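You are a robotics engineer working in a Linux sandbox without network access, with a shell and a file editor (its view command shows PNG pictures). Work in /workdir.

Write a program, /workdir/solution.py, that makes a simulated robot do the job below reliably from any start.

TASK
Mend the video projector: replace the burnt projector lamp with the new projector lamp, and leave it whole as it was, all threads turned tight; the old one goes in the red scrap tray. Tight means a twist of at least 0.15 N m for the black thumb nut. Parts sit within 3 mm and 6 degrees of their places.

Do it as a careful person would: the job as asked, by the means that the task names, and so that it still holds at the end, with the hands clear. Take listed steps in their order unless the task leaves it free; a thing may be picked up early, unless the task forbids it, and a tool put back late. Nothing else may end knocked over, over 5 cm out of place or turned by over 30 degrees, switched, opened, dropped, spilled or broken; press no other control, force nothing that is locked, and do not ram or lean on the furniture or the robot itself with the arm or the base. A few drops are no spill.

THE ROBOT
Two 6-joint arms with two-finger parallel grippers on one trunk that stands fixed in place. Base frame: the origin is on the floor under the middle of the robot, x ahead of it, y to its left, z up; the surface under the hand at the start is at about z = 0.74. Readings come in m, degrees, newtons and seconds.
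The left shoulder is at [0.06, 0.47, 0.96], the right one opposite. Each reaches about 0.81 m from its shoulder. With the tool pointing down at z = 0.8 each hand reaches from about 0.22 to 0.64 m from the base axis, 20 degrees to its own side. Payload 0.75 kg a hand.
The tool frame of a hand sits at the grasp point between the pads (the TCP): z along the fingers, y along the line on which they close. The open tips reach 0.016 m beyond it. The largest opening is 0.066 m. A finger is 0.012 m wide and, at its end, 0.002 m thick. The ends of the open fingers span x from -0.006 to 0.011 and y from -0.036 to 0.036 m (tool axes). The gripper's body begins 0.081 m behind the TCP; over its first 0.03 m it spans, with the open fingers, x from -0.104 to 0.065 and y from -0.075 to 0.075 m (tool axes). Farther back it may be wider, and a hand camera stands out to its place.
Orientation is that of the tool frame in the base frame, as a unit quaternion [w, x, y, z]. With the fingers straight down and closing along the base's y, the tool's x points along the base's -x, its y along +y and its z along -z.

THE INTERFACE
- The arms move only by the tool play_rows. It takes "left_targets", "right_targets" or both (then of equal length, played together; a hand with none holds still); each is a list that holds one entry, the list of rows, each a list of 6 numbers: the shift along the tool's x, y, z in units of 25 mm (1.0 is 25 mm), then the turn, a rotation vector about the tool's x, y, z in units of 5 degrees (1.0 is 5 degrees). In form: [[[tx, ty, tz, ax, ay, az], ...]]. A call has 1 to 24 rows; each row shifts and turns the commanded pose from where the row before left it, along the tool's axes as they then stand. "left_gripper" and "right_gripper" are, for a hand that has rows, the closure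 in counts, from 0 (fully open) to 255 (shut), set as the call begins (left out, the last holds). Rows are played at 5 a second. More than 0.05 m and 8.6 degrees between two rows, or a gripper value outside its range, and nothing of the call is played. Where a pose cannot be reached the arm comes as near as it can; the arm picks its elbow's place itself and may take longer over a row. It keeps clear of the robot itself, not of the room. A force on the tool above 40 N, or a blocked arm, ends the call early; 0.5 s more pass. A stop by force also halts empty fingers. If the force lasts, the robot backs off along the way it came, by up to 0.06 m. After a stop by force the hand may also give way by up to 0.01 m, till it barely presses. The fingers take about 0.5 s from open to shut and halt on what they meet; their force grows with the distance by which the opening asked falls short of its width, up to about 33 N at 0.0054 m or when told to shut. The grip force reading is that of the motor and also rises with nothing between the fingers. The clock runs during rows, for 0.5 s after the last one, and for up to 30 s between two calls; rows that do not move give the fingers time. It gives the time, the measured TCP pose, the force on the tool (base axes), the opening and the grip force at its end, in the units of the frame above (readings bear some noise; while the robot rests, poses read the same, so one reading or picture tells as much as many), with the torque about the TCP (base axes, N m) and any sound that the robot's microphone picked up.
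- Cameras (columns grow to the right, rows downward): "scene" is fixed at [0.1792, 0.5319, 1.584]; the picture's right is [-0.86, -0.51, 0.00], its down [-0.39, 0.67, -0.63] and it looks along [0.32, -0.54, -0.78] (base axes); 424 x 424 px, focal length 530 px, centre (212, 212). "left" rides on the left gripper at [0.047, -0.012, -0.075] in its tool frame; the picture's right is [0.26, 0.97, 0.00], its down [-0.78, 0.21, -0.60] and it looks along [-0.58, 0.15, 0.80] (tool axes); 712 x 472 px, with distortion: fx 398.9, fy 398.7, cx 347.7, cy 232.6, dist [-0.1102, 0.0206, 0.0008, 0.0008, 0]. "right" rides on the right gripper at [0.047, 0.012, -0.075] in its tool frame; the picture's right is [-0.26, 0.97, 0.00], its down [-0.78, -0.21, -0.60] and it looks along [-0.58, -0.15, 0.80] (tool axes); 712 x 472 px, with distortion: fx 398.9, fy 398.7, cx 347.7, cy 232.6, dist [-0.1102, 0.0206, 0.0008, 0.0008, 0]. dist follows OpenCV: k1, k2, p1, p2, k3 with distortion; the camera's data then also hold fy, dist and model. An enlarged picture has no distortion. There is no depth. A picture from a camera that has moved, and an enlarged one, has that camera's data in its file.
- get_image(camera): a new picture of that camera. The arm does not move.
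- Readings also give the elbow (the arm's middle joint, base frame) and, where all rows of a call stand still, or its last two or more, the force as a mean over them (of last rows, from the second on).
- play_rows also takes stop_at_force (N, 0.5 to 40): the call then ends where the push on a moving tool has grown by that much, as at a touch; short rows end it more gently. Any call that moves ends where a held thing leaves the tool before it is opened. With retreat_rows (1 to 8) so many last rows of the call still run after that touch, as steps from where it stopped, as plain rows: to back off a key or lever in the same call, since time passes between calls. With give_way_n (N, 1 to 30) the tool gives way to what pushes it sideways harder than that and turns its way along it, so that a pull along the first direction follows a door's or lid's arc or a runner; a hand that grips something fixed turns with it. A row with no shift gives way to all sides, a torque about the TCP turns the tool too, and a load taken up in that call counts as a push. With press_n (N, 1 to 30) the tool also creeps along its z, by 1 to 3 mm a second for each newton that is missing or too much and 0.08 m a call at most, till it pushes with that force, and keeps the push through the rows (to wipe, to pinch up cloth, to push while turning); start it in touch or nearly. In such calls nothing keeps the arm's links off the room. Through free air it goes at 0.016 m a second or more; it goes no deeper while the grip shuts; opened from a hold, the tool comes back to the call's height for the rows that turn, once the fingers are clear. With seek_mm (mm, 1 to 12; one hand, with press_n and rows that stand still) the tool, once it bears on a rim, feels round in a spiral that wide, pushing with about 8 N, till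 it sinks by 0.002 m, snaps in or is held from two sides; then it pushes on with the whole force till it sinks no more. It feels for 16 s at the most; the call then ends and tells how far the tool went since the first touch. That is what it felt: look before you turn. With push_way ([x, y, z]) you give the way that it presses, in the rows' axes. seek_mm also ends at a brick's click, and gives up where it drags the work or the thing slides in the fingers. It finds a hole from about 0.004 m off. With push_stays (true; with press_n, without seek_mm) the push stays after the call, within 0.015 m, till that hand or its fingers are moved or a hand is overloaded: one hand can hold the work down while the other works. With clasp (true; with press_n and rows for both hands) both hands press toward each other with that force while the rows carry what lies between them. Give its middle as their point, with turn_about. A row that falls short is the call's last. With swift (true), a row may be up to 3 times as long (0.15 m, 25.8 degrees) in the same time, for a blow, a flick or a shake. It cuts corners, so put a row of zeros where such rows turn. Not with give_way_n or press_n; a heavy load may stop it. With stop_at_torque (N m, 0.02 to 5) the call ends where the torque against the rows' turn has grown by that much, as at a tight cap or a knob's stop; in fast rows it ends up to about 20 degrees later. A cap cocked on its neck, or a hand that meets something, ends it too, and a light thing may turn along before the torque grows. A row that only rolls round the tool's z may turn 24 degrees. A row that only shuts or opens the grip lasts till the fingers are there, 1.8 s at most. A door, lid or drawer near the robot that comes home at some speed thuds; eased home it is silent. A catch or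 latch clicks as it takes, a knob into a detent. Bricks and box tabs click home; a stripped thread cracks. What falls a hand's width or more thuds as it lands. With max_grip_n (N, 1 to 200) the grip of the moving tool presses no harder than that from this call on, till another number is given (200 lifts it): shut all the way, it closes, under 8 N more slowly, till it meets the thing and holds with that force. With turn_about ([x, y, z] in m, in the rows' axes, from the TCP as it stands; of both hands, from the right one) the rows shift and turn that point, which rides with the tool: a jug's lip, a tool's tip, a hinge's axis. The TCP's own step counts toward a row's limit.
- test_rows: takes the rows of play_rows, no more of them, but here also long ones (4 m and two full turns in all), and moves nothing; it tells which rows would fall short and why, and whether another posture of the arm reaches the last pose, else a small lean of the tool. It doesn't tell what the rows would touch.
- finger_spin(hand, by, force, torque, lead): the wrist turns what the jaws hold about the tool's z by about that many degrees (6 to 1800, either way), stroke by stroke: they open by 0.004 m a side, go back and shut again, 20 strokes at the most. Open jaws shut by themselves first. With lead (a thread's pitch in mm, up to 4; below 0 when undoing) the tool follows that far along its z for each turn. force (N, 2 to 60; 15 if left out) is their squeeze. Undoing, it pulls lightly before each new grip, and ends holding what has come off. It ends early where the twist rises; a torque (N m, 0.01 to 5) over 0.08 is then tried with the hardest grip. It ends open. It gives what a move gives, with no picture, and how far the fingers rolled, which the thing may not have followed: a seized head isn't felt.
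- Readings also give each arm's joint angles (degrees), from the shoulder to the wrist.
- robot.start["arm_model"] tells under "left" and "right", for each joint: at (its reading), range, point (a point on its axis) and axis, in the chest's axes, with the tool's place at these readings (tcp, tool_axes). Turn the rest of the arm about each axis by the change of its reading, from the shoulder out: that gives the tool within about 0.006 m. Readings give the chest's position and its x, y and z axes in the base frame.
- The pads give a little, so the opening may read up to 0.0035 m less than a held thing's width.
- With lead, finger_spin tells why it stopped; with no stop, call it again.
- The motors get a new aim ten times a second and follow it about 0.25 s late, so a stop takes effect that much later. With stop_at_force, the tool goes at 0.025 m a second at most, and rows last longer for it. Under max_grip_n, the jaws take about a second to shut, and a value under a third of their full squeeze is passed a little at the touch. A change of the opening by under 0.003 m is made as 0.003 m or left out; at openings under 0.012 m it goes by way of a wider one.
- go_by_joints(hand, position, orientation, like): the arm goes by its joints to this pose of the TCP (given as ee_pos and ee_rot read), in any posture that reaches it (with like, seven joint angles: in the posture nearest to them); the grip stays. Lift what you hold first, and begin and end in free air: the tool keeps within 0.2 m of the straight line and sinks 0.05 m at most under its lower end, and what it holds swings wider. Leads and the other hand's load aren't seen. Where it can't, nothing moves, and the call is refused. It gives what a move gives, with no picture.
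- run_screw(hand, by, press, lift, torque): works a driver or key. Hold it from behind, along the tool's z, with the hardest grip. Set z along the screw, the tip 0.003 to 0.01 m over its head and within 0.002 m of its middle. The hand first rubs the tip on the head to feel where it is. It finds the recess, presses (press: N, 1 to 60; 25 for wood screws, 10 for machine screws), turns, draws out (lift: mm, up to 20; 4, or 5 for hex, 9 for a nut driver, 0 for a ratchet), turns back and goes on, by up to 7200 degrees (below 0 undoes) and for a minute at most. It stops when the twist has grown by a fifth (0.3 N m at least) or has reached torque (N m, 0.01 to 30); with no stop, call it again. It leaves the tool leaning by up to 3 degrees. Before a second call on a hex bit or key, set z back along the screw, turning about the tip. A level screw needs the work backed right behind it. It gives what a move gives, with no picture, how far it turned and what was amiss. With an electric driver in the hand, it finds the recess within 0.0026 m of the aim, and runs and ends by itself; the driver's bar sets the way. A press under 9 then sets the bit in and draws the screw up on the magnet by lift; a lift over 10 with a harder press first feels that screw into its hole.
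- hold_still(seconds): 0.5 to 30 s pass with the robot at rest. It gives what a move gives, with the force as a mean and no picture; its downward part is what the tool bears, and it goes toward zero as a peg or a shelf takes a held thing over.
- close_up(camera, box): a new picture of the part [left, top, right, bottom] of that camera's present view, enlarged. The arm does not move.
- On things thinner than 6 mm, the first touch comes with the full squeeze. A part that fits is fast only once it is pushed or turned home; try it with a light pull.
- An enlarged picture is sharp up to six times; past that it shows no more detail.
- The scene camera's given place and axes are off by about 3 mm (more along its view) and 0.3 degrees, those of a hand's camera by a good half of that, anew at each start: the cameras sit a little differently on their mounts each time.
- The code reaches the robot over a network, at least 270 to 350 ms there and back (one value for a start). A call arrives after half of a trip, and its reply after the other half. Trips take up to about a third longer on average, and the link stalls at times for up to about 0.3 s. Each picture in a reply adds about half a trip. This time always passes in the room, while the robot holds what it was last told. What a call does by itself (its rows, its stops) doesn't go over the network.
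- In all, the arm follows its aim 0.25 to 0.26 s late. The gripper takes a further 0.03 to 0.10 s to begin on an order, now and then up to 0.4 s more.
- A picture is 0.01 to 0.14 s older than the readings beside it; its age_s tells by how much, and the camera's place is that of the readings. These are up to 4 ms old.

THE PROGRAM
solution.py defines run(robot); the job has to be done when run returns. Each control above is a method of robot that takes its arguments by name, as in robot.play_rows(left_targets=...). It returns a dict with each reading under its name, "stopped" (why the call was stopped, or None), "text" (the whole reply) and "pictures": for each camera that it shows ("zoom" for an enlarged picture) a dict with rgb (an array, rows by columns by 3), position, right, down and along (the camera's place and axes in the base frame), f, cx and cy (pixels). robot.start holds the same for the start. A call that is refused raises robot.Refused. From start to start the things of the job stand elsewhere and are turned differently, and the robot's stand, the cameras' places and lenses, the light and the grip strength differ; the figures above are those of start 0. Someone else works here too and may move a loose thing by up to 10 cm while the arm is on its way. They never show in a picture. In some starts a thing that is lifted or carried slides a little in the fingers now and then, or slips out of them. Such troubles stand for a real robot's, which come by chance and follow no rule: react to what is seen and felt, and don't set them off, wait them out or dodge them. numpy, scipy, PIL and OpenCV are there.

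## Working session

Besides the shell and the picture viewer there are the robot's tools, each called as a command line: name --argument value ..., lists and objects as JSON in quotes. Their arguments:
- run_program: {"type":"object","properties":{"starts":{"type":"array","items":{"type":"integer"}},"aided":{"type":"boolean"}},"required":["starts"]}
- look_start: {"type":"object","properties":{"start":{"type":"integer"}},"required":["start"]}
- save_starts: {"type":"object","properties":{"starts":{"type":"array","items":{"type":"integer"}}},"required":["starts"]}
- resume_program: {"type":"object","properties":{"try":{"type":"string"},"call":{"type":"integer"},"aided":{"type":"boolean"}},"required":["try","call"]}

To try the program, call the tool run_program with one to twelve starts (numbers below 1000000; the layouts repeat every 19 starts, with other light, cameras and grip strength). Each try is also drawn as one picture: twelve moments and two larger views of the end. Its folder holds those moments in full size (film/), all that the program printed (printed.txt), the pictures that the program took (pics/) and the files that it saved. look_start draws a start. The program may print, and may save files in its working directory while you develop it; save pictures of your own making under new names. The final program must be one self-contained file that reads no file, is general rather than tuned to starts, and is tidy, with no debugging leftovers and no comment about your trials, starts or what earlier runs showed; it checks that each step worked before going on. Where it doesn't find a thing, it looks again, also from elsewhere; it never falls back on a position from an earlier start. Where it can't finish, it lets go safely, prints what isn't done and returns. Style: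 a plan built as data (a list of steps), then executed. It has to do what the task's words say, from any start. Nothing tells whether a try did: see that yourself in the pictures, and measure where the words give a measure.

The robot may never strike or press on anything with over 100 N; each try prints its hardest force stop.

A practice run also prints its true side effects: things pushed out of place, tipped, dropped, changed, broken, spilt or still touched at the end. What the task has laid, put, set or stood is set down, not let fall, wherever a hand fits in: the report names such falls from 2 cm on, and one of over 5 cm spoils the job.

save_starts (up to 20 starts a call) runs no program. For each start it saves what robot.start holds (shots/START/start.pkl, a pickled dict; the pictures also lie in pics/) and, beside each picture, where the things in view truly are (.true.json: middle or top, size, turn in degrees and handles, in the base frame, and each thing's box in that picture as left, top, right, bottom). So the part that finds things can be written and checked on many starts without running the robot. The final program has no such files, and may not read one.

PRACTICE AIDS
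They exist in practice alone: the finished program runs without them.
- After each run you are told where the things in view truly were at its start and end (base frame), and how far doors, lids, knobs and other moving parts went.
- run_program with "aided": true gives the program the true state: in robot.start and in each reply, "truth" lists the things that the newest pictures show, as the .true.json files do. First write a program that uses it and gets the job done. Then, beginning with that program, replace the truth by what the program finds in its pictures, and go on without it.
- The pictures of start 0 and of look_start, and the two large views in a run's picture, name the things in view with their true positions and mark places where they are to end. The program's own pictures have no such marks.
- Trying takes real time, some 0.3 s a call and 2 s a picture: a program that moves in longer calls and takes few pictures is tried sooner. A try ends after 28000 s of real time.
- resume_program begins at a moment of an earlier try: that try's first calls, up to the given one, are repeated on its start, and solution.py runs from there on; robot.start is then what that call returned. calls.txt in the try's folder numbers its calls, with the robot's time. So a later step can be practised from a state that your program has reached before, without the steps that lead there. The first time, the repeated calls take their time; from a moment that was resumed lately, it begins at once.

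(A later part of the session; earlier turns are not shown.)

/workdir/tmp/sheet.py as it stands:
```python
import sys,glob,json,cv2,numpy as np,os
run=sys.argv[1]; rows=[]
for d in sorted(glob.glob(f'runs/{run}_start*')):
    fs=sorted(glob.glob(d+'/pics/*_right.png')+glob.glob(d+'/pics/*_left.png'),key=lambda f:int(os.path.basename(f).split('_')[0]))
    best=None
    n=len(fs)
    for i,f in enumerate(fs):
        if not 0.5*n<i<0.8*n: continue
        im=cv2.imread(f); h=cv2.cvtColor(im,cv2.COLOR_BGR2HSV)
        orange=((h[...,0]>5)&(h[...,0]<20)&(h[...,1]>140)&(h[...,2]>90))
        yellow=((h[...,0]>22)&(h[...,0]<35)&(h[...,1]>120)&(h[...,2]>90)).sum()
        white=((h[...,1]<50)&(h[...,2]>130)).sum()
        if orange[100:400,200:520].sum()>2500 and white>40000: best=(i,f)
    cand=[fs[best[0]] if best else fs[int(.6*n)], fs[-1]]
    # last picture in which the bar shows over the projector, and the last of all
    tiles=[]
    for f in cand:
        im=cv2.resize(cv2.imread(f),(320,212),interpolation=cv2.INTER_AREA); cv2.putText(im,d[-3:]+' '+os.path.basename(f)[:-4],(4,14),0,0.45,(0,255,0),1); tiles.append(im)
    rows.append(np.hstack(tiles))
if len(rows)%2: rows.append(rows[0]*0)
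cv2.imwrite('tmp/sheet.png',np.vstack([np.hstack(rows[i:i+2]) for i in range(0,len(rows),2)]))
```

run_program --starts '[357,358,359,360,361,362,363,364,365,366]'

```text
start 357: the program ran to its end; ended at 1341 s after 743 calls; force stops 0; side effects: none; picture: runs/038_start357/film.png
truly, at the start (base frame, m): new projector lamp middle [0.526, 0.234, 0.786], turned 4.0 degrees; grey lamp cover middle [0.447, -0.035, 0.848], turned -90.0 degrees; black thumb nut middle [0.447, 0.021, 0.858], turned -90.0 degrees; black thumb nut middle [0.447, -0.091, 0.858], turned -90.0 degrees; red scrap tray top [0.497, -0.225, 0.756], turned 90.0 degrees; blue screen spray middle [0.272, -0.34, 0.795], turned -90.0 degrees; video projector middle [0.439, 0.02, 0.807], turned -90.0 degrees; red scrap tray middle [0.497, -0.225, 0.766], turned -90.0 degrees; yellow swab tube middle [0.268, -0.398, 0.78], turned -90.0 degrees; purple screen cloth middle [0.413, -0.4, 0.759], its own corners [[0.345, -0.31, 0.759], [0.418, -0.392, 0.741], [0.466, -0.446, 0.741], [0.441, -0.297, 0.74]], 24% lying open; green polish jar middle [0.272, 0.362, 0.769], turned -90.0 degrees; blue job board middle [0.507, 0.01, 0.746], turned -90.0 degrees; red screen brush middle [0.268, 0.422, 0.785], turned -90.0 degrees; orange dust blower middle [0.582, -0.355, 0.792], turned -90.0 degrees
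truly, at the end (base frame, m): grey lamp cover middle [0.442, -0.038, 0.848], turned -92.0 degrees; black thumb nut middle [0.444, 0.019, 0.858], turned -117.0 degrees; black thumb nut middle [0.441, -0.093, 0.858], turned -51.0 degrees; burnt projector lamp middle [0.498, -0.226, 0.79], turned -91.0 degrees; blue screen spray middle [0.272, -0.34, 0.795], turned -90.0 degrees; green polish jar middle [0.272, 0.362, 0.769], turned -90.0 degrees; purple screen cloth middle [0.413, -0.4, 0.759], its own corners [[0.345, -0.31, 0.759], [0.418, -0.392, 0.741], [0.466, -0.446, 0.741], [0.441, -0.297, 0.74]], 24% lying open; screen care caddy middle [0.452, 0.435, 0.755], turned -90.0 degrees; orange dust blower middle [0.582, -0.355, 0.792], turned -90.0 degrees; red scrap tray middle [0.497, -0.225, 0.766], turned -90.0 degrees; caddy leaflet middle [0.697, 0.54, 0.873], turned -90.0 degrees
The right nut is tight, with a twist of 0.33 N m.
The left nut is tight, with a twist of 0.36 N m.
The lamp is replaced and the projector is whole again.

start 358: the program ran to its end; ended at 1294 s after 734 calls; force stops 0; side effects: none; picture: runs/038_start358/film.png
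truly, at the start (base frame, m): new projector lamp middle [0.402, 0.135, 0.786], turned -75.0 degrees; grey lamp cover middle [0.447, -0.135, 0.848], turned -90.0 degrees; black thumb nut middle [0.447, -0.079, 0.858], turned -90.0 degrees; black thumb nut middle [0.447, -0.191, 0.858], turned -90.0 degrees; red scrap tray top [0.497, -0.325, 0.756], turned 90.0 degrees; video projector middle [0.439, -0.08, 0.807], turned -90.0 degrees; red scrap tray middle [0.497, -0.325, 0.766], turned -90.0 degrees; blue screen spray middle [0.272, -0.44, 0.795], turned -90.0 degrees; green polish jar middle [0.272, 0.262, 0.769], turned -90.0 degrees; blue job board middle [0.507, -0.09, 0.746], turned -90.0 degrees; yellow swab tube middle [0.268, -0.498, 0.78], turned -90.0 degrees; red screen brush middle [0.268, 0.322, 0.785], turned -90.0 degrees; purple screen cloth middle [0.413, -0.5, 0.759], its own corners [[0.345, -0.41, 0.759], [0.418, -0.492, 0.741], [0.466, -0.546, 0.741], [0.441, -0.397, 0.74]], 24% lying open; orange dust blower middle [0.582, -0.455, 0.792], turned -90.0 degrees; projector leaflet middle [0.682, -0.09, 0.885], turned -90.0 degrees; screen care caddy middle [0.452, 0.335, 0.755], turned -90.0 degrees
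truly, at the end (base frame, m): new projector lamp middle [0.445, -0.136, 0.812], turned -90.0 degrees; orange retaining bar middle [0.445, -0.136, 0.839], turned -90.0 degrees; grey lamp cover middle [0.445, -0.137, 0.848], turned -90.0 degrees; black thumb nut middle [0.445, -0.081, 0.858], turned -55.0 degrees; black thumb nut middle [0.444, -0.193, 0.858], turned -20.0 degrees; burnt projector lamp middle [0.499, -0.326, 0.79], turned -90.0 degrees; blue screen spray middle [0.272, -0.44, 0.795], turned -90.0 degrees; yellow swab tube middle [0.268, -0.498, 0.78], turned -90.0 degrees; purple screen cloth middle [0.413, -0.5, 0.759], its own corners [[0.345, -0.41, 0.759], [0.418, -0.492, 0.741], [0.466, -0.546, 0.741], [0.441, -0.397, 0.74]], 24% lying open; screen care caddy middle [0.452, 0.335, 0.755], turned -90.0 degrees; red scrap tray middle [0.497, -0.325, 0.766], turned -90.0 degrees; orange dust blower middle [0.582, -0.455, 0.792], turned -90.0 degrees; video projector middle [0.437, -0.082, 0.807], turned -90.0 degrees
The right nut is tight, with a twist of 0.32 N m.
The left nut is tight, with a twist of 0.42 N m.
The lamp is replaced and the projector is whole again.

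start 359: the program ran to its end; ended at 1310 s after 736 calls; force stops 0; side effects: none; picture: runs/038_start359/film.png
truly, at the start (base frame, m): new projector lamp middle [0.451, 0.246, 0.786], turned -41.0 degrees; grey lamp cover middle [0.447, -0.035, 0.848], turned -90.0 degrees; black thumb nut middle [0.447, 0.021, 0.858], turned -90.0 degrees; black thumb nut middle [0.447, -0.091, 0.858], turned -90.0 degrees; red scrap tray top [0.497, -0.225, 0.756], turned 90.0 degrees; video projector middle [0.439, 0.02, 0.807], turned -90.0 degrees; blue screen spray middle [0.272, -0.34, 0.795], turned -90.0 degrees; red scrap tray middle [0.497, -0.225, 0.766], turned -90.0 degrees; yellow swab tube middle [0.268, -0.398, 0.78], turned -90.0 degrees; green polish jar middle [0.272, 0.362, 0.769], turned -90.0 degrees; purple screen cloth middle [0.413, -0.4, 0.759], its own corners [[0.345, -0.31, 0.759], [0.418, -0.392, 0.741], [0.466, -0.446, 0.741], [0.441, -0.297, 0.74]], 24% lying open; blue job board middle [0.507, 0.01, 0.746], turned -90.0 degrees; red screen brush middle [0.268, 0.422, 0.785], turned -90.0 degrees; orange dust blower middle [0.582, -0.355, 0.792], turned -90.0 degrees
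truly, at the end (base frame, m): grey lamp cover middle [0.447, -0.034, 0.848], turned -90.0 degrees; black thumb nut middle [0.446, 0.021, 0.858], turned -123.0 degrees; black thumb nut middle [0.446, -0.091, 0.858], turned -70.0 degrees; burnt projector lamp middle [0.499, -0.226, 0.79], turned -92.0 degrees; red scrap tray top [0.497, -0.225, 0.756], turned 90.0 degrees; yellow swab tube middle [0.268, -0.398, 0.78], turned -90.0 degrees; blue screen spray middle [0.272, -0.34, 0.795], turned -90.0 degrees; green polish jar middle [0.272, 0.362, 0.769], turned -90.0 degrees; purple screen cloth middle [0.413, -0.4, 0.759], its own corners [[0.345, -0.31, 0.759], [0.418, -0.392, 0.741], [0.466, -0.446, 0.741], [0.441, -0.297, 0.74]], 24% lying open; screen care caddy middle [0.452, 0.435, 0.755], turned -90.0 degrees; orange dust blower middle [0.582, -0.355, 0.792], turned -90.0 degrees; red scrap tray middle [0.497, -0.225, 0.766], turned -90.0 degrees
The right nut is tight, with a twist of 0.28 N m.
The left nut is tight, with a twist of 0.34 N m.
The lamp is replaced and the projector is whole again.

start 360: the program ran to its end; ended at 1308 s after 752 calls; force stops 0; side effects: none; picture: runs/038_start360/film.png
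truly, at the start (base frame, m): new projector lamp middle [0.508, 0.206, 0.786], turned 22.0 degrees; grey lamp cover middle [0.497, -0.085, 0.848], turned -90.0 degrees; black thumb nut middle [0.497, -0.029, 0.858], turned -90.0 degrees; black thumb nut middle [0.497, -0.141, 0.858], turned -90.0 degrees; red scrap tray top [0.547, -0.275, 0.756], turned 90.0 degrees; video projector middle [0.489, -0.03, 0.807], turned -90.0 degrees; blue screen spray middle [0.322, -0.39, 0.795], turned -90.0 degrees; green polish jar middle [0.322, 0.312, 0.769], turned -90.0 degrees; yellow swab tube middle [0.318, -0.448, 0.78], turned -90.0 degrees; red scrap tray middle [0.547, -0.275, 0.766], turned -90.0 degrees; red screen brush middle [0.318, 0.372, 0.785], turned -90.0 degrees; blue job board middle [0.557, -0.04, 0.746], turned -90.0 degrees; purple screen cloth middle [0.463, -0.45, 0.759], its own corners [[0.395, -0.36, 0.759], [0.468, -0.442, 0.741], [0.516, -0.496, 0.741], [0.491, -0.347, 0.74]], 24% lying open; orange dust blower middle [0.632, -0.405, 0.792], turned -90.0 degrees
truly, at the end (base frame, m): new projector lamp middle [0.495, -0.086, 0.812], turned -90.0 degrees; orange retaining bar middle [0.495, -0.087, 0.839], turned -91.0 degrees; grey lamp cover middle [0.496, -0.085, 0.848], turned -91.0 degrees; black thumb nut middle [0.496, -0.03, 0.858], turned -120.0 degrees; black thumb nut middle [0.495, -0.142, 0.858], turned -57.0 degrees; burnt projector lamp middle [0.547, -0.277, 0.79], turned -90.0 degrees; blue screen spray middle [0.322, -0.39, 0.795], turned -90.0 degrees; red screen brush middle [0.318, 0.372, 0.785], turned -90.0 degrees; yellow swab tube middle [0.318, -0.448, 0.78], turned -90.0 degrees; green polish jar middle [0.322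, 0.312, 0.769], turned -90.0 degrees; purple screen cloth middle [0.463, -0.45, 0.759], its own corners [[0.395, -0.36, 0.759], [0.468, -0.442, 0.741], [0.516, -0.496, 0.741], [0.491, -0.347, 0.74]], 24% lying open; screen care caddy middle [0.502, 0.385, 0.755], turned -90.0 degrees; red scrap tray middle [0.547, -0.275, 0.766], turned -90.0 degrees; orange dust blower middle [0.632, -0.405, 0.792], turned -90.0 degrees
The right nut is tight, with a twist of 0.27 N m.
The left nut is tight, with a twist of 0.37 N m.
The lamp is replaced and the projector is whole again.

start 361: the program ran to its end; ended at 1276 s after 740 calls; force stops 0; side effects: none; picture: runs/038_start361/film.png
truly, at the start (base frame, m): new projector lamp middle [0.446, 0.273, 0.786], turned 65.0 degrees; grey lamp cover middle [0.447, -0.035, 0.848], turned -90.0 degrees; black thumb nut middle [0.447, 0.021, 0.858], turned -90.0 degrees; black thumb nut middle [0.447, -0.091, 0.858], turned -90.0 degrees; red scrap tray top [0.497, -0.225, 0.756], turned 90.0 degrees; video projector middle [0.439, 0.02, 0.807], turned -90.0 degrees; red scrap tray middle [0.497, -0.225, 0.766], turned -90.0 degrees; blue screen spray middle [0.272, -0.34, 0.795], turned -90.0 degrees; blue job board middle [0.507, 0.01, 0.746], turned -90.0 degrees; yellow swab tube middle [0.268, -0.398, 0.78], turned -90.0 degrees; green polish jar middle [0.272, 0.362, 0.769], turned -90.0 degrees; purple screen cloth middle [0.413, -0.4, 0.759], its own corners [[0.345, -0.31, 0.759], [0.418, -0.392, 0.741], [0.466, -0.446, 0.741], [0.441, -0.297, 0.74]], 24% lying open; red screen brush middle [0.268, 0.422, 0.785], turned -90.0 degrees; projector leaflet middle [0.682, 0.01, 0.885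], turned -90.0 degrees; orange dust blower middle [0.582, -0.355, 0.792], turned -90.0 degrees; screen care caddy middle [0.452, 0.435, 0.755], turned -90.0 degrees
truly, at the end (base frame, m): grey lamp cover middle [0.445, -0.032, 0.848], turned -90.0 degrees; black thumb nut middle [0.445, 0.023, 0.858], turned -102.0 degrees; black thumb nut middle [0.445, -0.089, 0.858], turned -44.0 degrees; burnt projector lamp middle [0.497, -0.226, 0.79], turned -91.0 degrees; yellow swab tube middle [0.268, -0.398, 0.78], turned -90.0 degrees; red screen brush middle [0.268, 0.422, 0.785], turned -90.0 degrees; blue screen spray middle [0.272, -0.34, 0.795], turned -90.0 degrees; green polish jar middle [0.272, 0.362, 0.769], turned -90.0 degrees; purple screen cloth middle [0.413, -0.4, 0.759], its own corners [[0.345, -0.31, 0.759], [0.418, -0.392, 0.741], [0.466, -0.446, 0.741], [0.441, -0.297, 0.74]], 24% lying open; screen care caddy middle [0.452, 0.435, 0.755], turned -90.0 degrees; orange dust blower middle [0.582, -0.355, 0.792], turned -90.0 degrees; red scrap tray middle [0.497, -0.225, 0.766], turned -90.0 degrees; caddy leaflet middle [0.697, 0.54, 0.873], turned -90.0 degrees
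The right nut is tight, with a twist of 0.29 N m.
The left nut is tight, with a twist of 0.35 N m.
The lamp is replaced and the projector is whole again.

start 362: the program ran to its end; ended at 1265 s after 736 calls; force stops 0; side effects: none; picture: runs/038_start362/film.png
truly, at the start (base frame, m): new projector lamp middle [0.466, 0.241, 0.786], turned -51.0 degrees; grey lamp cover middle [0.447, -0.035, 0.848], turned -90.0 degrees; black thumb nut middle [0.447, 0.021, 0.858], turned -90.0 degrees; black thumb nut middle [0.447, -0.091, 0.858], turned -90.0 degrees; red scrap tray top [0.497, -0.225, 0.756], turned 90.0 degrees; video projector middle [0.439, 0.02, 0.807], turned -90.0 degrees; blue screen spray middle [0.272, -0.34, 0.795], turned -90.0 degrees; red scrap tray middle [0.497, -0.225, 0.766], turned -90.0 degrees; yellow swab tube middle [0.268, -0.398, 0.78], turned -90.0 degrees; blue job board middle [0.507, 0.01, 0.746], turned -90.0 degrees; purple screen cloth middle [0.413, -0.4, 0.759], its own corners [[0.345, -0.31, 0.759], [0.418, -0.392, 0.741], [0.466, -0.446, 0.741], [0.441, -0.297, 0.74]], 24% lying open; green polish jar middle [0.272, 0.362, 0.769], turned -90.0 degrees; orange dust blower middle [0.582, -0.355, 0.792], turned -90.0 degrees; red screen brush middle [0.268, 0.422, 0.785], turned -90.0 degrees; projector leaflet middle [0.682, 0.01, 0.885], turned -90.0 degrees
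truly, at the end (base frame, m): grey lamp cover middle [0.447, -0.034, 0.848], turned -90.0 degrees; black thumb nut middle [0.446, 0.021, 0.858], turned -111.0 degrees; burnt projector lamp middle [0.494, -0.224, 0.79], turned -89.0 degrees; red screen brush middle [0.268, 0.422, 0.785], turned -90.0 degrees; yellow swab tube middle [0.268, -0.398, 0.78], turned -90.0 degrees; blue screen spray middle [0.272, -0.34, 0.795], turned -90.0 degrees; green polish jar middle [0.272, 0.362, 0.769], turned -90.0 degrees; purple screen cloth middle [0.413, -0.4, 0.759], its own corners [[0.345, -0.31, 0.759], [0.418, -0.392, 0.741], [0.466, -0.446, 0.741], [0.441, -0.297, 0.74]], 24% lying open; screen care caddy middle [0.452, 0.435, 0.755], turned -90.0 degrees; orange dust blower middle [0.582, -0.355, 0.792], turned -90.0 degrees; red scrap tray middle [0.497, -0.225, 0.766], turned -90.0 degrees; caddy leaflet middle [0.697, 0.54, 0.873], turned -90.0 degrees
The right nut is tight, with a twist of 0.29 N m.
The left nut is tight, with a twist of 0.35 N m.
The lamp is replaced and the projector is whole again.

start 363: the program ran to its end; ended at 1341 s after 728 calls; force stops 0; side effects: none; picture: runs/038_start363/film.png
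truly, at the start (base frame, m): new projector lamp middle [0.438, 0.222, 0.786], turned 111.0 degrees; grey lamp cover middle [0.447, -0.035, 0.848], turned -90.0 degrees; black thumb nut middle [0.447, 0.021, 0.858], turned -90.0 degrees; black thumb nut middle [0.447, -0.091, 0.858], turned -90.0 degrees; red scrap tray top [0.497, -0.225, 0.756], turned 90.0 degrees; video projector middle [0.439, 0.02, 0.807], turned -90.0 degrees; blue screen spray middle [0.272, -0.34, 0.795], turned -90.0 degrees; red scrap tray middle [0.497, -0.225, 0.766], turned -90.0 degrees; yellow swab tube middle [0.268, -0.398, 0.78], turned -90.0 degrees; blue job board middle [0.507, 0.01, 0.746], turned -90.0 degrees; purple screen cloth middle [0.413, -0.4, 0.759], its own corners [[0.345, -0.31, 0.759], [0.418, -0.392, 0.741], [0.466, -0.446, 0.741], [0.441, -0.297, 0.74]], 24% lying open; green polish jar middle [0.272, 0.362, 0.769], turned -90.0 degrees; orange dust blower middle [0.582, -0.355, 0.792], turned -90.0 degrees; projector leaflet middle [0.682, 0.01, 0.885], turned -90.0 degrees; red screen brush middle [0.268, 0.422, 0.785], turned -90.0 degrees
truly, at the end (base frame, m): grey lamp cover middle [0.446, -0.035, 0.848], turned -90.0 degrees; black thumb nut middle [0.447, 0.021, 0.858], turned -144.0 degrees; black thumb nut middle [0.446, -0.091, 0.858], turned -50.0 degrees; burnt projector lamp middle [0.497, -0.226, 0.79], turned -90.0 degrees; yellow swab tube middle [0.268, -0.398, 0.78], turned -90.0 degrees; red screen brush middle [0.268, 0.422, 0.785], turned -90.0 degrees; blue screen spray middle [0.272, -0.34, 0.795], turned -90.0 degrees; green polish jar middle [0.272, 0.362, 0.769], turned -90.0 degrees; purple screen cloth middle [0.413, -0.4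, 0.759], its own corners [[0.345, -0.31, 0.759], [0.418, -0.392, 0.741], [0.466, -0.446, 0.741], [0.441, -0.297, 0.74]], 24% lying open; screen care caddy middle [0.452, 0.435, 0.755], turned -90.0 degrees; orange dust blower middle [0.582, -0.355, 0.792], turned -90.0 degrees; red scrap tray middle [0.497, -0.225, 0.766], turned -90.0 degrees; caddy leaflet middle [0.697, 0.54, 0.873], turned -90.0 degrees
The right nut is tight, with a twist of 0.25 N m.
The left nut is tight, with a twist of 0.29 N m.
The lamp is replaced and the projector is whole again.

start 364: the program ran to its end; ended at 1304 s after 738 calls; force stops 0; side effects: none; picture: runs/038_start364/film.png
truly, at the start (base frame, m): new projector lamp middle [0.457, 0.156, 0.786], turned -14.0 degrees; grey lamp cover middle [0.447, -0.135, 0.848], turned -90.0 degrees; black thumb nut middle [0.447, -0.079, 0.858], turned -90.0 degrees; black thumb nut middle [0.447, -0.191, 0.858], turned -90.0 degrees; red scrap tray top [0.497, -0.325, 0.756], turned 90.0 degrees; video projector middle [0.439, -0.08, 0.807], turned -90.0 degrees; green polish jar middle [0.272, 0.262, 0.769], turned -90.0 degrees; blue screen spray middle [0.272, -0.44, 0.795], turned -90.0 degrees; red screen brush middle [0.268, 0.322, 0.785], turned -90.0 degrees; blue job board middle [0.507, -0.09, 0.746], turned -90.0 degrees; red scrap tray middle [0.497, -0.325, 0.766], turned -90.0 degrees; yellow swab tube middle [0.268, -0.498, 0.78], turned -90.0 degrees; screen care caddy middle [0.452, 0.335, 0.755], turned -90.0 degrees; purple screen cloth middle [0.413, -0.5, 0.759], its own corners [[0.345, -0.409, 0.759], [0.418, -0.491, 0.741], [0.466, -0.545, 0.741], [0.442, -0.397, 0.74]],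 24% lying open; projector leaflet middle [0.682, -0.09, 0.885], turned -90.0 degrees; orange dust blower middle [0.582, -0.455, 0.792], turned -90.0 degrees
truly, at the end (base frame, m): new projector lamp middle [0.447, -0.135, 0.812], turned -90.0 degrees; orange retaining bar middle [0.446, -0.136, 0.839], turned -90.0 degrees; grey lamp cover middle [0.447, -0.134, 0.848], turned -90.0 degrees; black thumb nut middle [0.447, -0.079, 0.858], turned -53.0 degrees; black thumb nut middle [0.447, -0.191, 0.858], turned -45.0 degrees; burnt projector lamp middle [0.499, -0.323, 0.79], turned -89.0 degrees; blue screen spray middle [0.272, -0.44, 0.795], turned -90.0 degrees; yellow swab tube middle [0.268, -0.498, 0.78], turned -90.0 degrees; red screen brush middle [0.268, 0.322, 0.785], turned -90.0 degrees; purple screen cloth middle [0.413, -0.5, 0.759], its own corners [[0.345, -0.409, 0.759], [0.418, -0.491, 0.741], [0.466, -0.545, 0.741], [0.442, -0.397, 0.74]], 24% lying open; green polish jar middle [0.272, 0.262, 0.769], turned -90.0 degrees; screen care caddy middle [0.452, 0.335, 0.755], turned -90.0 degrees; red scrap tray middle [0.497, -0.325, 0.766], turned -90.0 degrees; orange dust blower middle [0.582, -0.455, 0.792], turned -90.0 degrees; caddy leaflet middle [0.697, 0.44, 0.873], turned -90.0 degrees; video projector middle [0.439, -0.08, 0.807], turned -90.0 degrees
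Trouble: the right arm was stopped in row 6 (right hand): the held thing left the tool; the commanded pose is now the measured one.
The right nut is tight, with a twist of 0.41 N m.
The left nut is tight, with a twist of 0.31 N m.
The lamp is replaced and the projector is whole again.

start 365: the program ran to its end; ended at 1317 s after 727 calls; force stops 0; side effects: none; picture: runs/038_start365/film.png
truly, at the start (base frame, m): new projector lamp middle [0.475, 0.26, 0.786], turned 168.0 degrees; grey lamp cover middle [0.447, -0.035, 0.848], turned -90.0 degrees; black thumb nut middle [0.447, 0.021, 0.858], turned -90.0 degrees; black thumb nut middle [0.447, -0.091, 0.858], turned -90.0 degrees; red scrap tray top [0.497, -0.225, 0.756], turned 90.0 degrees; video projector middle [0.439, 0.02, 0.807], turned -90.0 degrees; red scrap tray middle [0.497, -0.225, 0.766], turned -90.0 degrees; blue screen spray middle [0.272, -0.34, 0.795], turned -90.0 degrees; blue job board middle [0.507, 0.01, 0.746], turned -90.0 degrees; green polish jar middle [0.272, 0.362, 0.769], turned -90.0 degrees; yellow swab tube middle [0.268, -0.398, 0.78], turned -90.0 degrees; purple screen cloth middle [0.413, -0.4, 0.759], its own corners [[0.345, -0.31, 0.759], [0.418, -0.392, 0.741], [0.466, -0.446, 0.741], [0.441, -0.297, 0.74]], 24% lying open; projector leaflet middle [0.682, 0.01, 0.885], turned -90.0 degrees; orange dust blower middle [0.582, -0.355, 0.792], turned -90.0 degrees; screen care caddy middle [0.452, 0.435, 0.755], turned -90.0 degrees
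truly, at the end (base frame, m): grey lamp cover middle [0.445, -0.036, 0.848], turned -90.0 degrees; black thumb nut middle [0.445, 0.021, 0.858], turned -115.0 degrees; black thumb nut middle [0.444, -0.091, 0.858], turned -38.0 degrees; burnt projector lamp middle [0.485, -0.222, 0.79], turned -87.0 degrees; red screen brush middle [0.268, 0.422, 0.785], turned -90.0 degrees; yellow swab tube middle [0.268, -0.398, 0.78], turned -90.0 degrees; blue screen spray middle [0.272, -0.34, 0.795], turned -90.0 degrees; green polish jar middle [0.272, 0.362, 0.769], turned -90.0 degrees; purple screen cloth middle [0.413, -0.4, 0.759], its own corners [[0.345, -0.31, 0.759], [0.418, -0.392, 0.741], [0.466, -0.446, 0.741], [0.441, -0.297, 0.74]], 24% lying open; screen care caddy middle [0.452, 0.435, 0.755], turned -90.0 degrees; orange dust blower middle [0.582, -0.355, 0.792], turned -90.0 degrees; red scrap tray middle [0.497, -0.225, 0.766], turned -90.0 degrees; caddy leaflet middle [0.697, 0.54, 0.873], turned -90.0 degrees
The right nut is tight, with a twist of 0.42 N m.
The left nut is tight, with a twist of 0.32 N m.
The lamp is replaced and the projector is whole again.

start 366: the program ran to its end; ended at 1315 s after 749 calls; force stops 0; side effects: none; picture: runs/038_start366/film.png
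truly, at the start (base frame, m): new projector lamp middle [0.438, 0.373, 0.786], turned -9.0 degrees; grey lamp cover middle [0.447, 0.065, 0.848], turned -90.0 degrees; black thumb nut middle [0.447, 0.121, 0.858], turned -90.0 degrees; black thumb nut middle [0.447, 0.009, 0.858], turned -90.0 degrees; red scrap tray top [0.497, -0.125, 0.756], turned 90.0 degrees; blue screen spray middle [0.272, -0.24, 0.795], turned -90.0 degrees; red scrap tray middle [0.497, -0.125, 0.766], turned -90.0 degrees; yellow swab tube middle [0.268, -0.298, 0.78], turned -90.0 degrees; purple screen cloth middle [0.413, -0.3, 0.759], its own corners [[0.345, -0.209, 0.759], [0.418, -0.291, 0.741], [0.466, -0.345, 0.741], [0.441, -0.197, 0.74]], 24% lying open; video projector middle [0.439, 0.12, 0.807], turned -90.0 degrees; orange dust blower middle [0.582, -0.255, 0.792], turned -90.0 degrees; blue job board middle [0.507, 0.11, 0.746], turned -90.0 degrees; green polish jar middle [0.272, 0.462, 0.769], turned -90.0 degrees; projector leaflet middle [0.682, 0.11, 0.885], turned -90.0 degrees
truly, at the end (base frame, m): grey lamp cover middle [0.446, 0.066, 0.848], turned -90.0 degrees; black thumb nut middle [0.446, 0.121, 0.858], turned -54.0 degrees; black thumb nut middle [0.445, 0.009, 0.858], turned -158.0 degrees; burnt projector lamp middle [0.495, -0.127, 0.79], turned -90.0 degrees; red scrap tray top [0.497, -0.125, 0.756], turned 90.0 degrees; green polish jar middle [0.272, 0.462, 0.769], turned -90.0 degrees; red screen brush middle [0.268, 0.522, 0.785], turned -90.0 degrees; purple screen cloth middle [0.413, -0.3, 0.759], its own corners [[0.345, -0.209, 0.759], [0.418, -0.291, 0.741], [0.466, -0.345, 0.741], [0.441, -0.197, 0.74]], 24% lying open; screen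 care caddy middle [0.452, 0.535, 0.755], turned -90.0 degrees; video projector middle [0.438, 0.12, 0.807], turned -90.0 degrees; red scrap tray middle [0.497, -0.125, 0.766], turned -90.0 degrees; blue job board middle [0.507, 0.11, 0.746], turned -90.0 degrees
The right nut is tight, with a twist of 0.41 N m.
The left nut is tight, with a twist of 0.25 N m.
The lamp is replaced and the projector is whole again.
```

```bash
cd /workdir && python3 tmp/sheet.py 038; grep -n "" runs/038_start364/calls.txt | wc -l
```

```text
738
```

View /workdir/tmp/sheet.png

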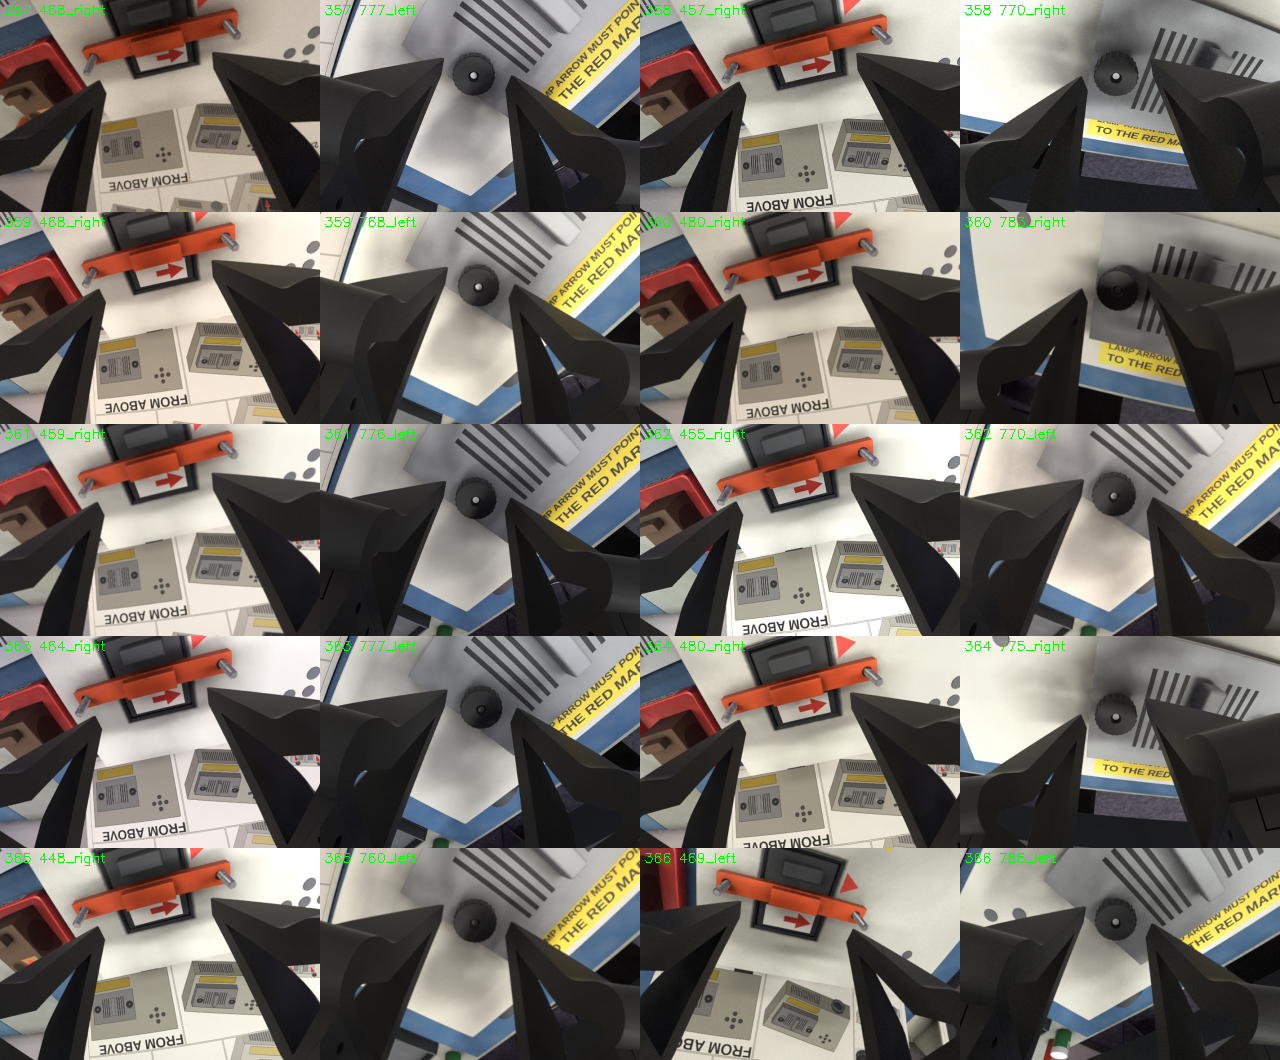

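```bash
cd /workdir && cat tmp/all.py; ls runs/038_start362/film; cat runs/038_start364/printed.txt; ls runs/038_start364/pics/*.png | wc -l; head -3 runs/038_start364/calls.txt; grep -n -i "stop\|left the" runs/038_start364/calls.txt | head
```

```text
import sys,glob,cv2,numpy as np,os
d=sys.argv[1]; a,b=int(sys.argv[2]),int(sys.argv[3]); cols=int(sys.argv[5]) if len(sys.argv)>5 else 8
fs=sorted(glob.glob(d+'/pics/*_right.png')+glob.glob(d+'/pics/*_left.png'),key=lambda f:int(os.path.basename(f).split('_')[0]))
fs=[f for f in fs if a<=int(os.path.basename(f).split('_')[0])<=b]
w=1440//cols; t=[]
for f in fs:
    im=cv2.resize(cv2.imread(f),(w,w*472//712),interpolation=cv2.INTER_AREA); im=(255*(im/255.)**.7).astype(np.uint8); cv2.putText(im,os.path.basename(f)[:5],(3,12),0,0.4,(0,255,0),1); t.append(im)
while len(t)%cols: t.append(t[0]*0)
cv2.imwrite(sys.argv[4],np.vstack([np.hstack(t[i:i+cols]) for i in range(0,len(t),cols)]))
00_0s.png
01_47s.png
02_84s.png
03_142s.png
04_203s.png
05_315s.png
06_437s.png
07_633s.png
08_742s.png
09_917s.png
10_1072s.png
11_1265s.png
Trouble: the right arm was stopped in row 6 (right hand): the held thing left the tool; the commanded pose is now the measured one.
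The right nut is tight, with a twist of 0.41 N m.
The left nut is tight, with a twist of 0.31 N m.
The lamp is replaced and the projector is whole again.
106
1 2.2 s play_rows
2 5.7 s play_rows
3 6.0 s get_image
```

View /workdir/runs/038_start362/film.png

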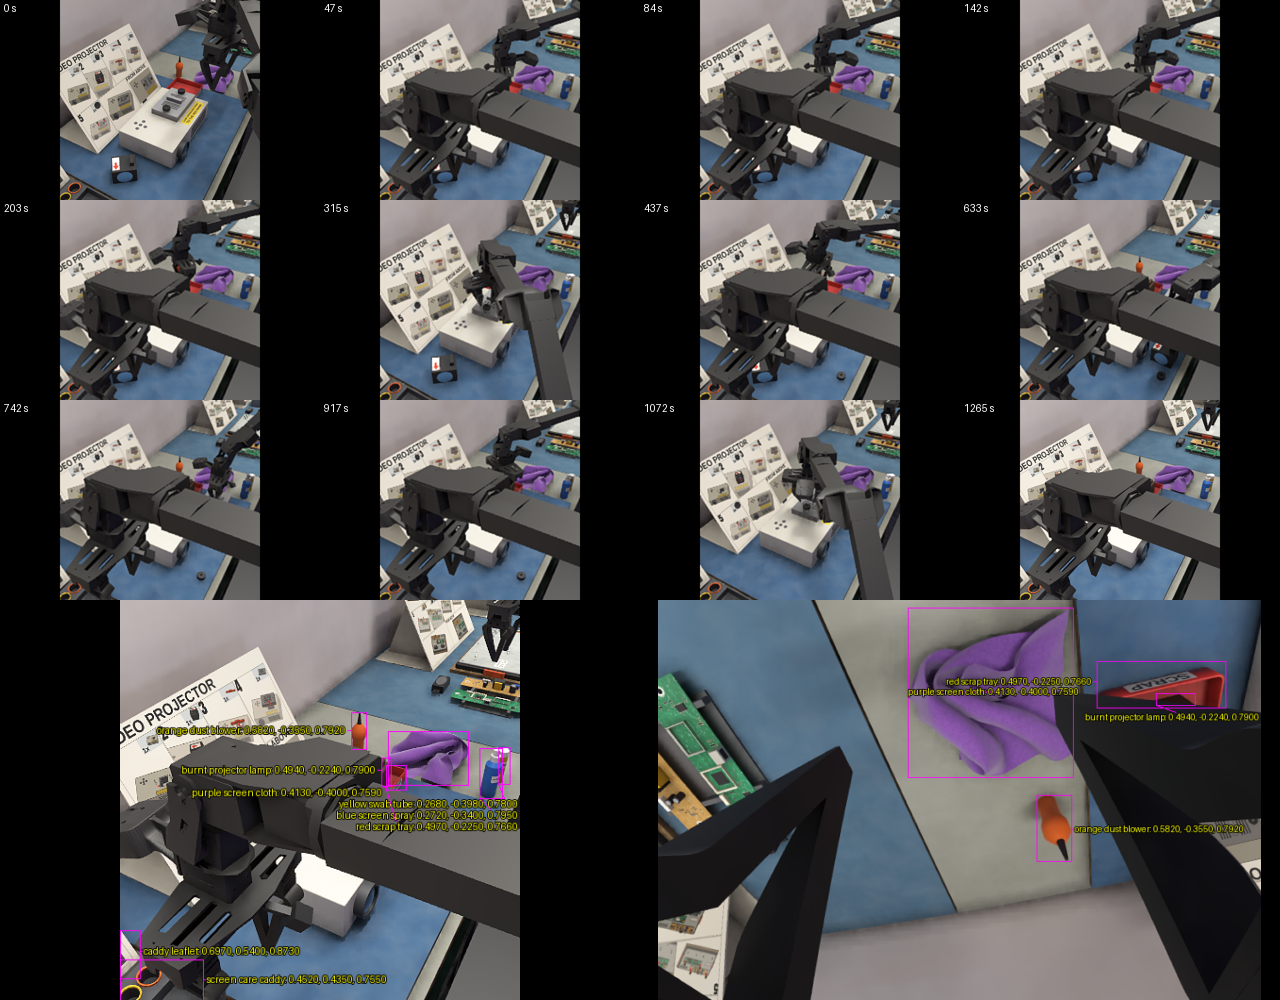

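```bash
cd /workdir && python3 tmp/all.py runs/038_start362 600 790 tmp/a362.png 6 && python3 tmp/all.py runs/038_start364 0 800 tmp/a364.png 10
```

```text
(no output)
```

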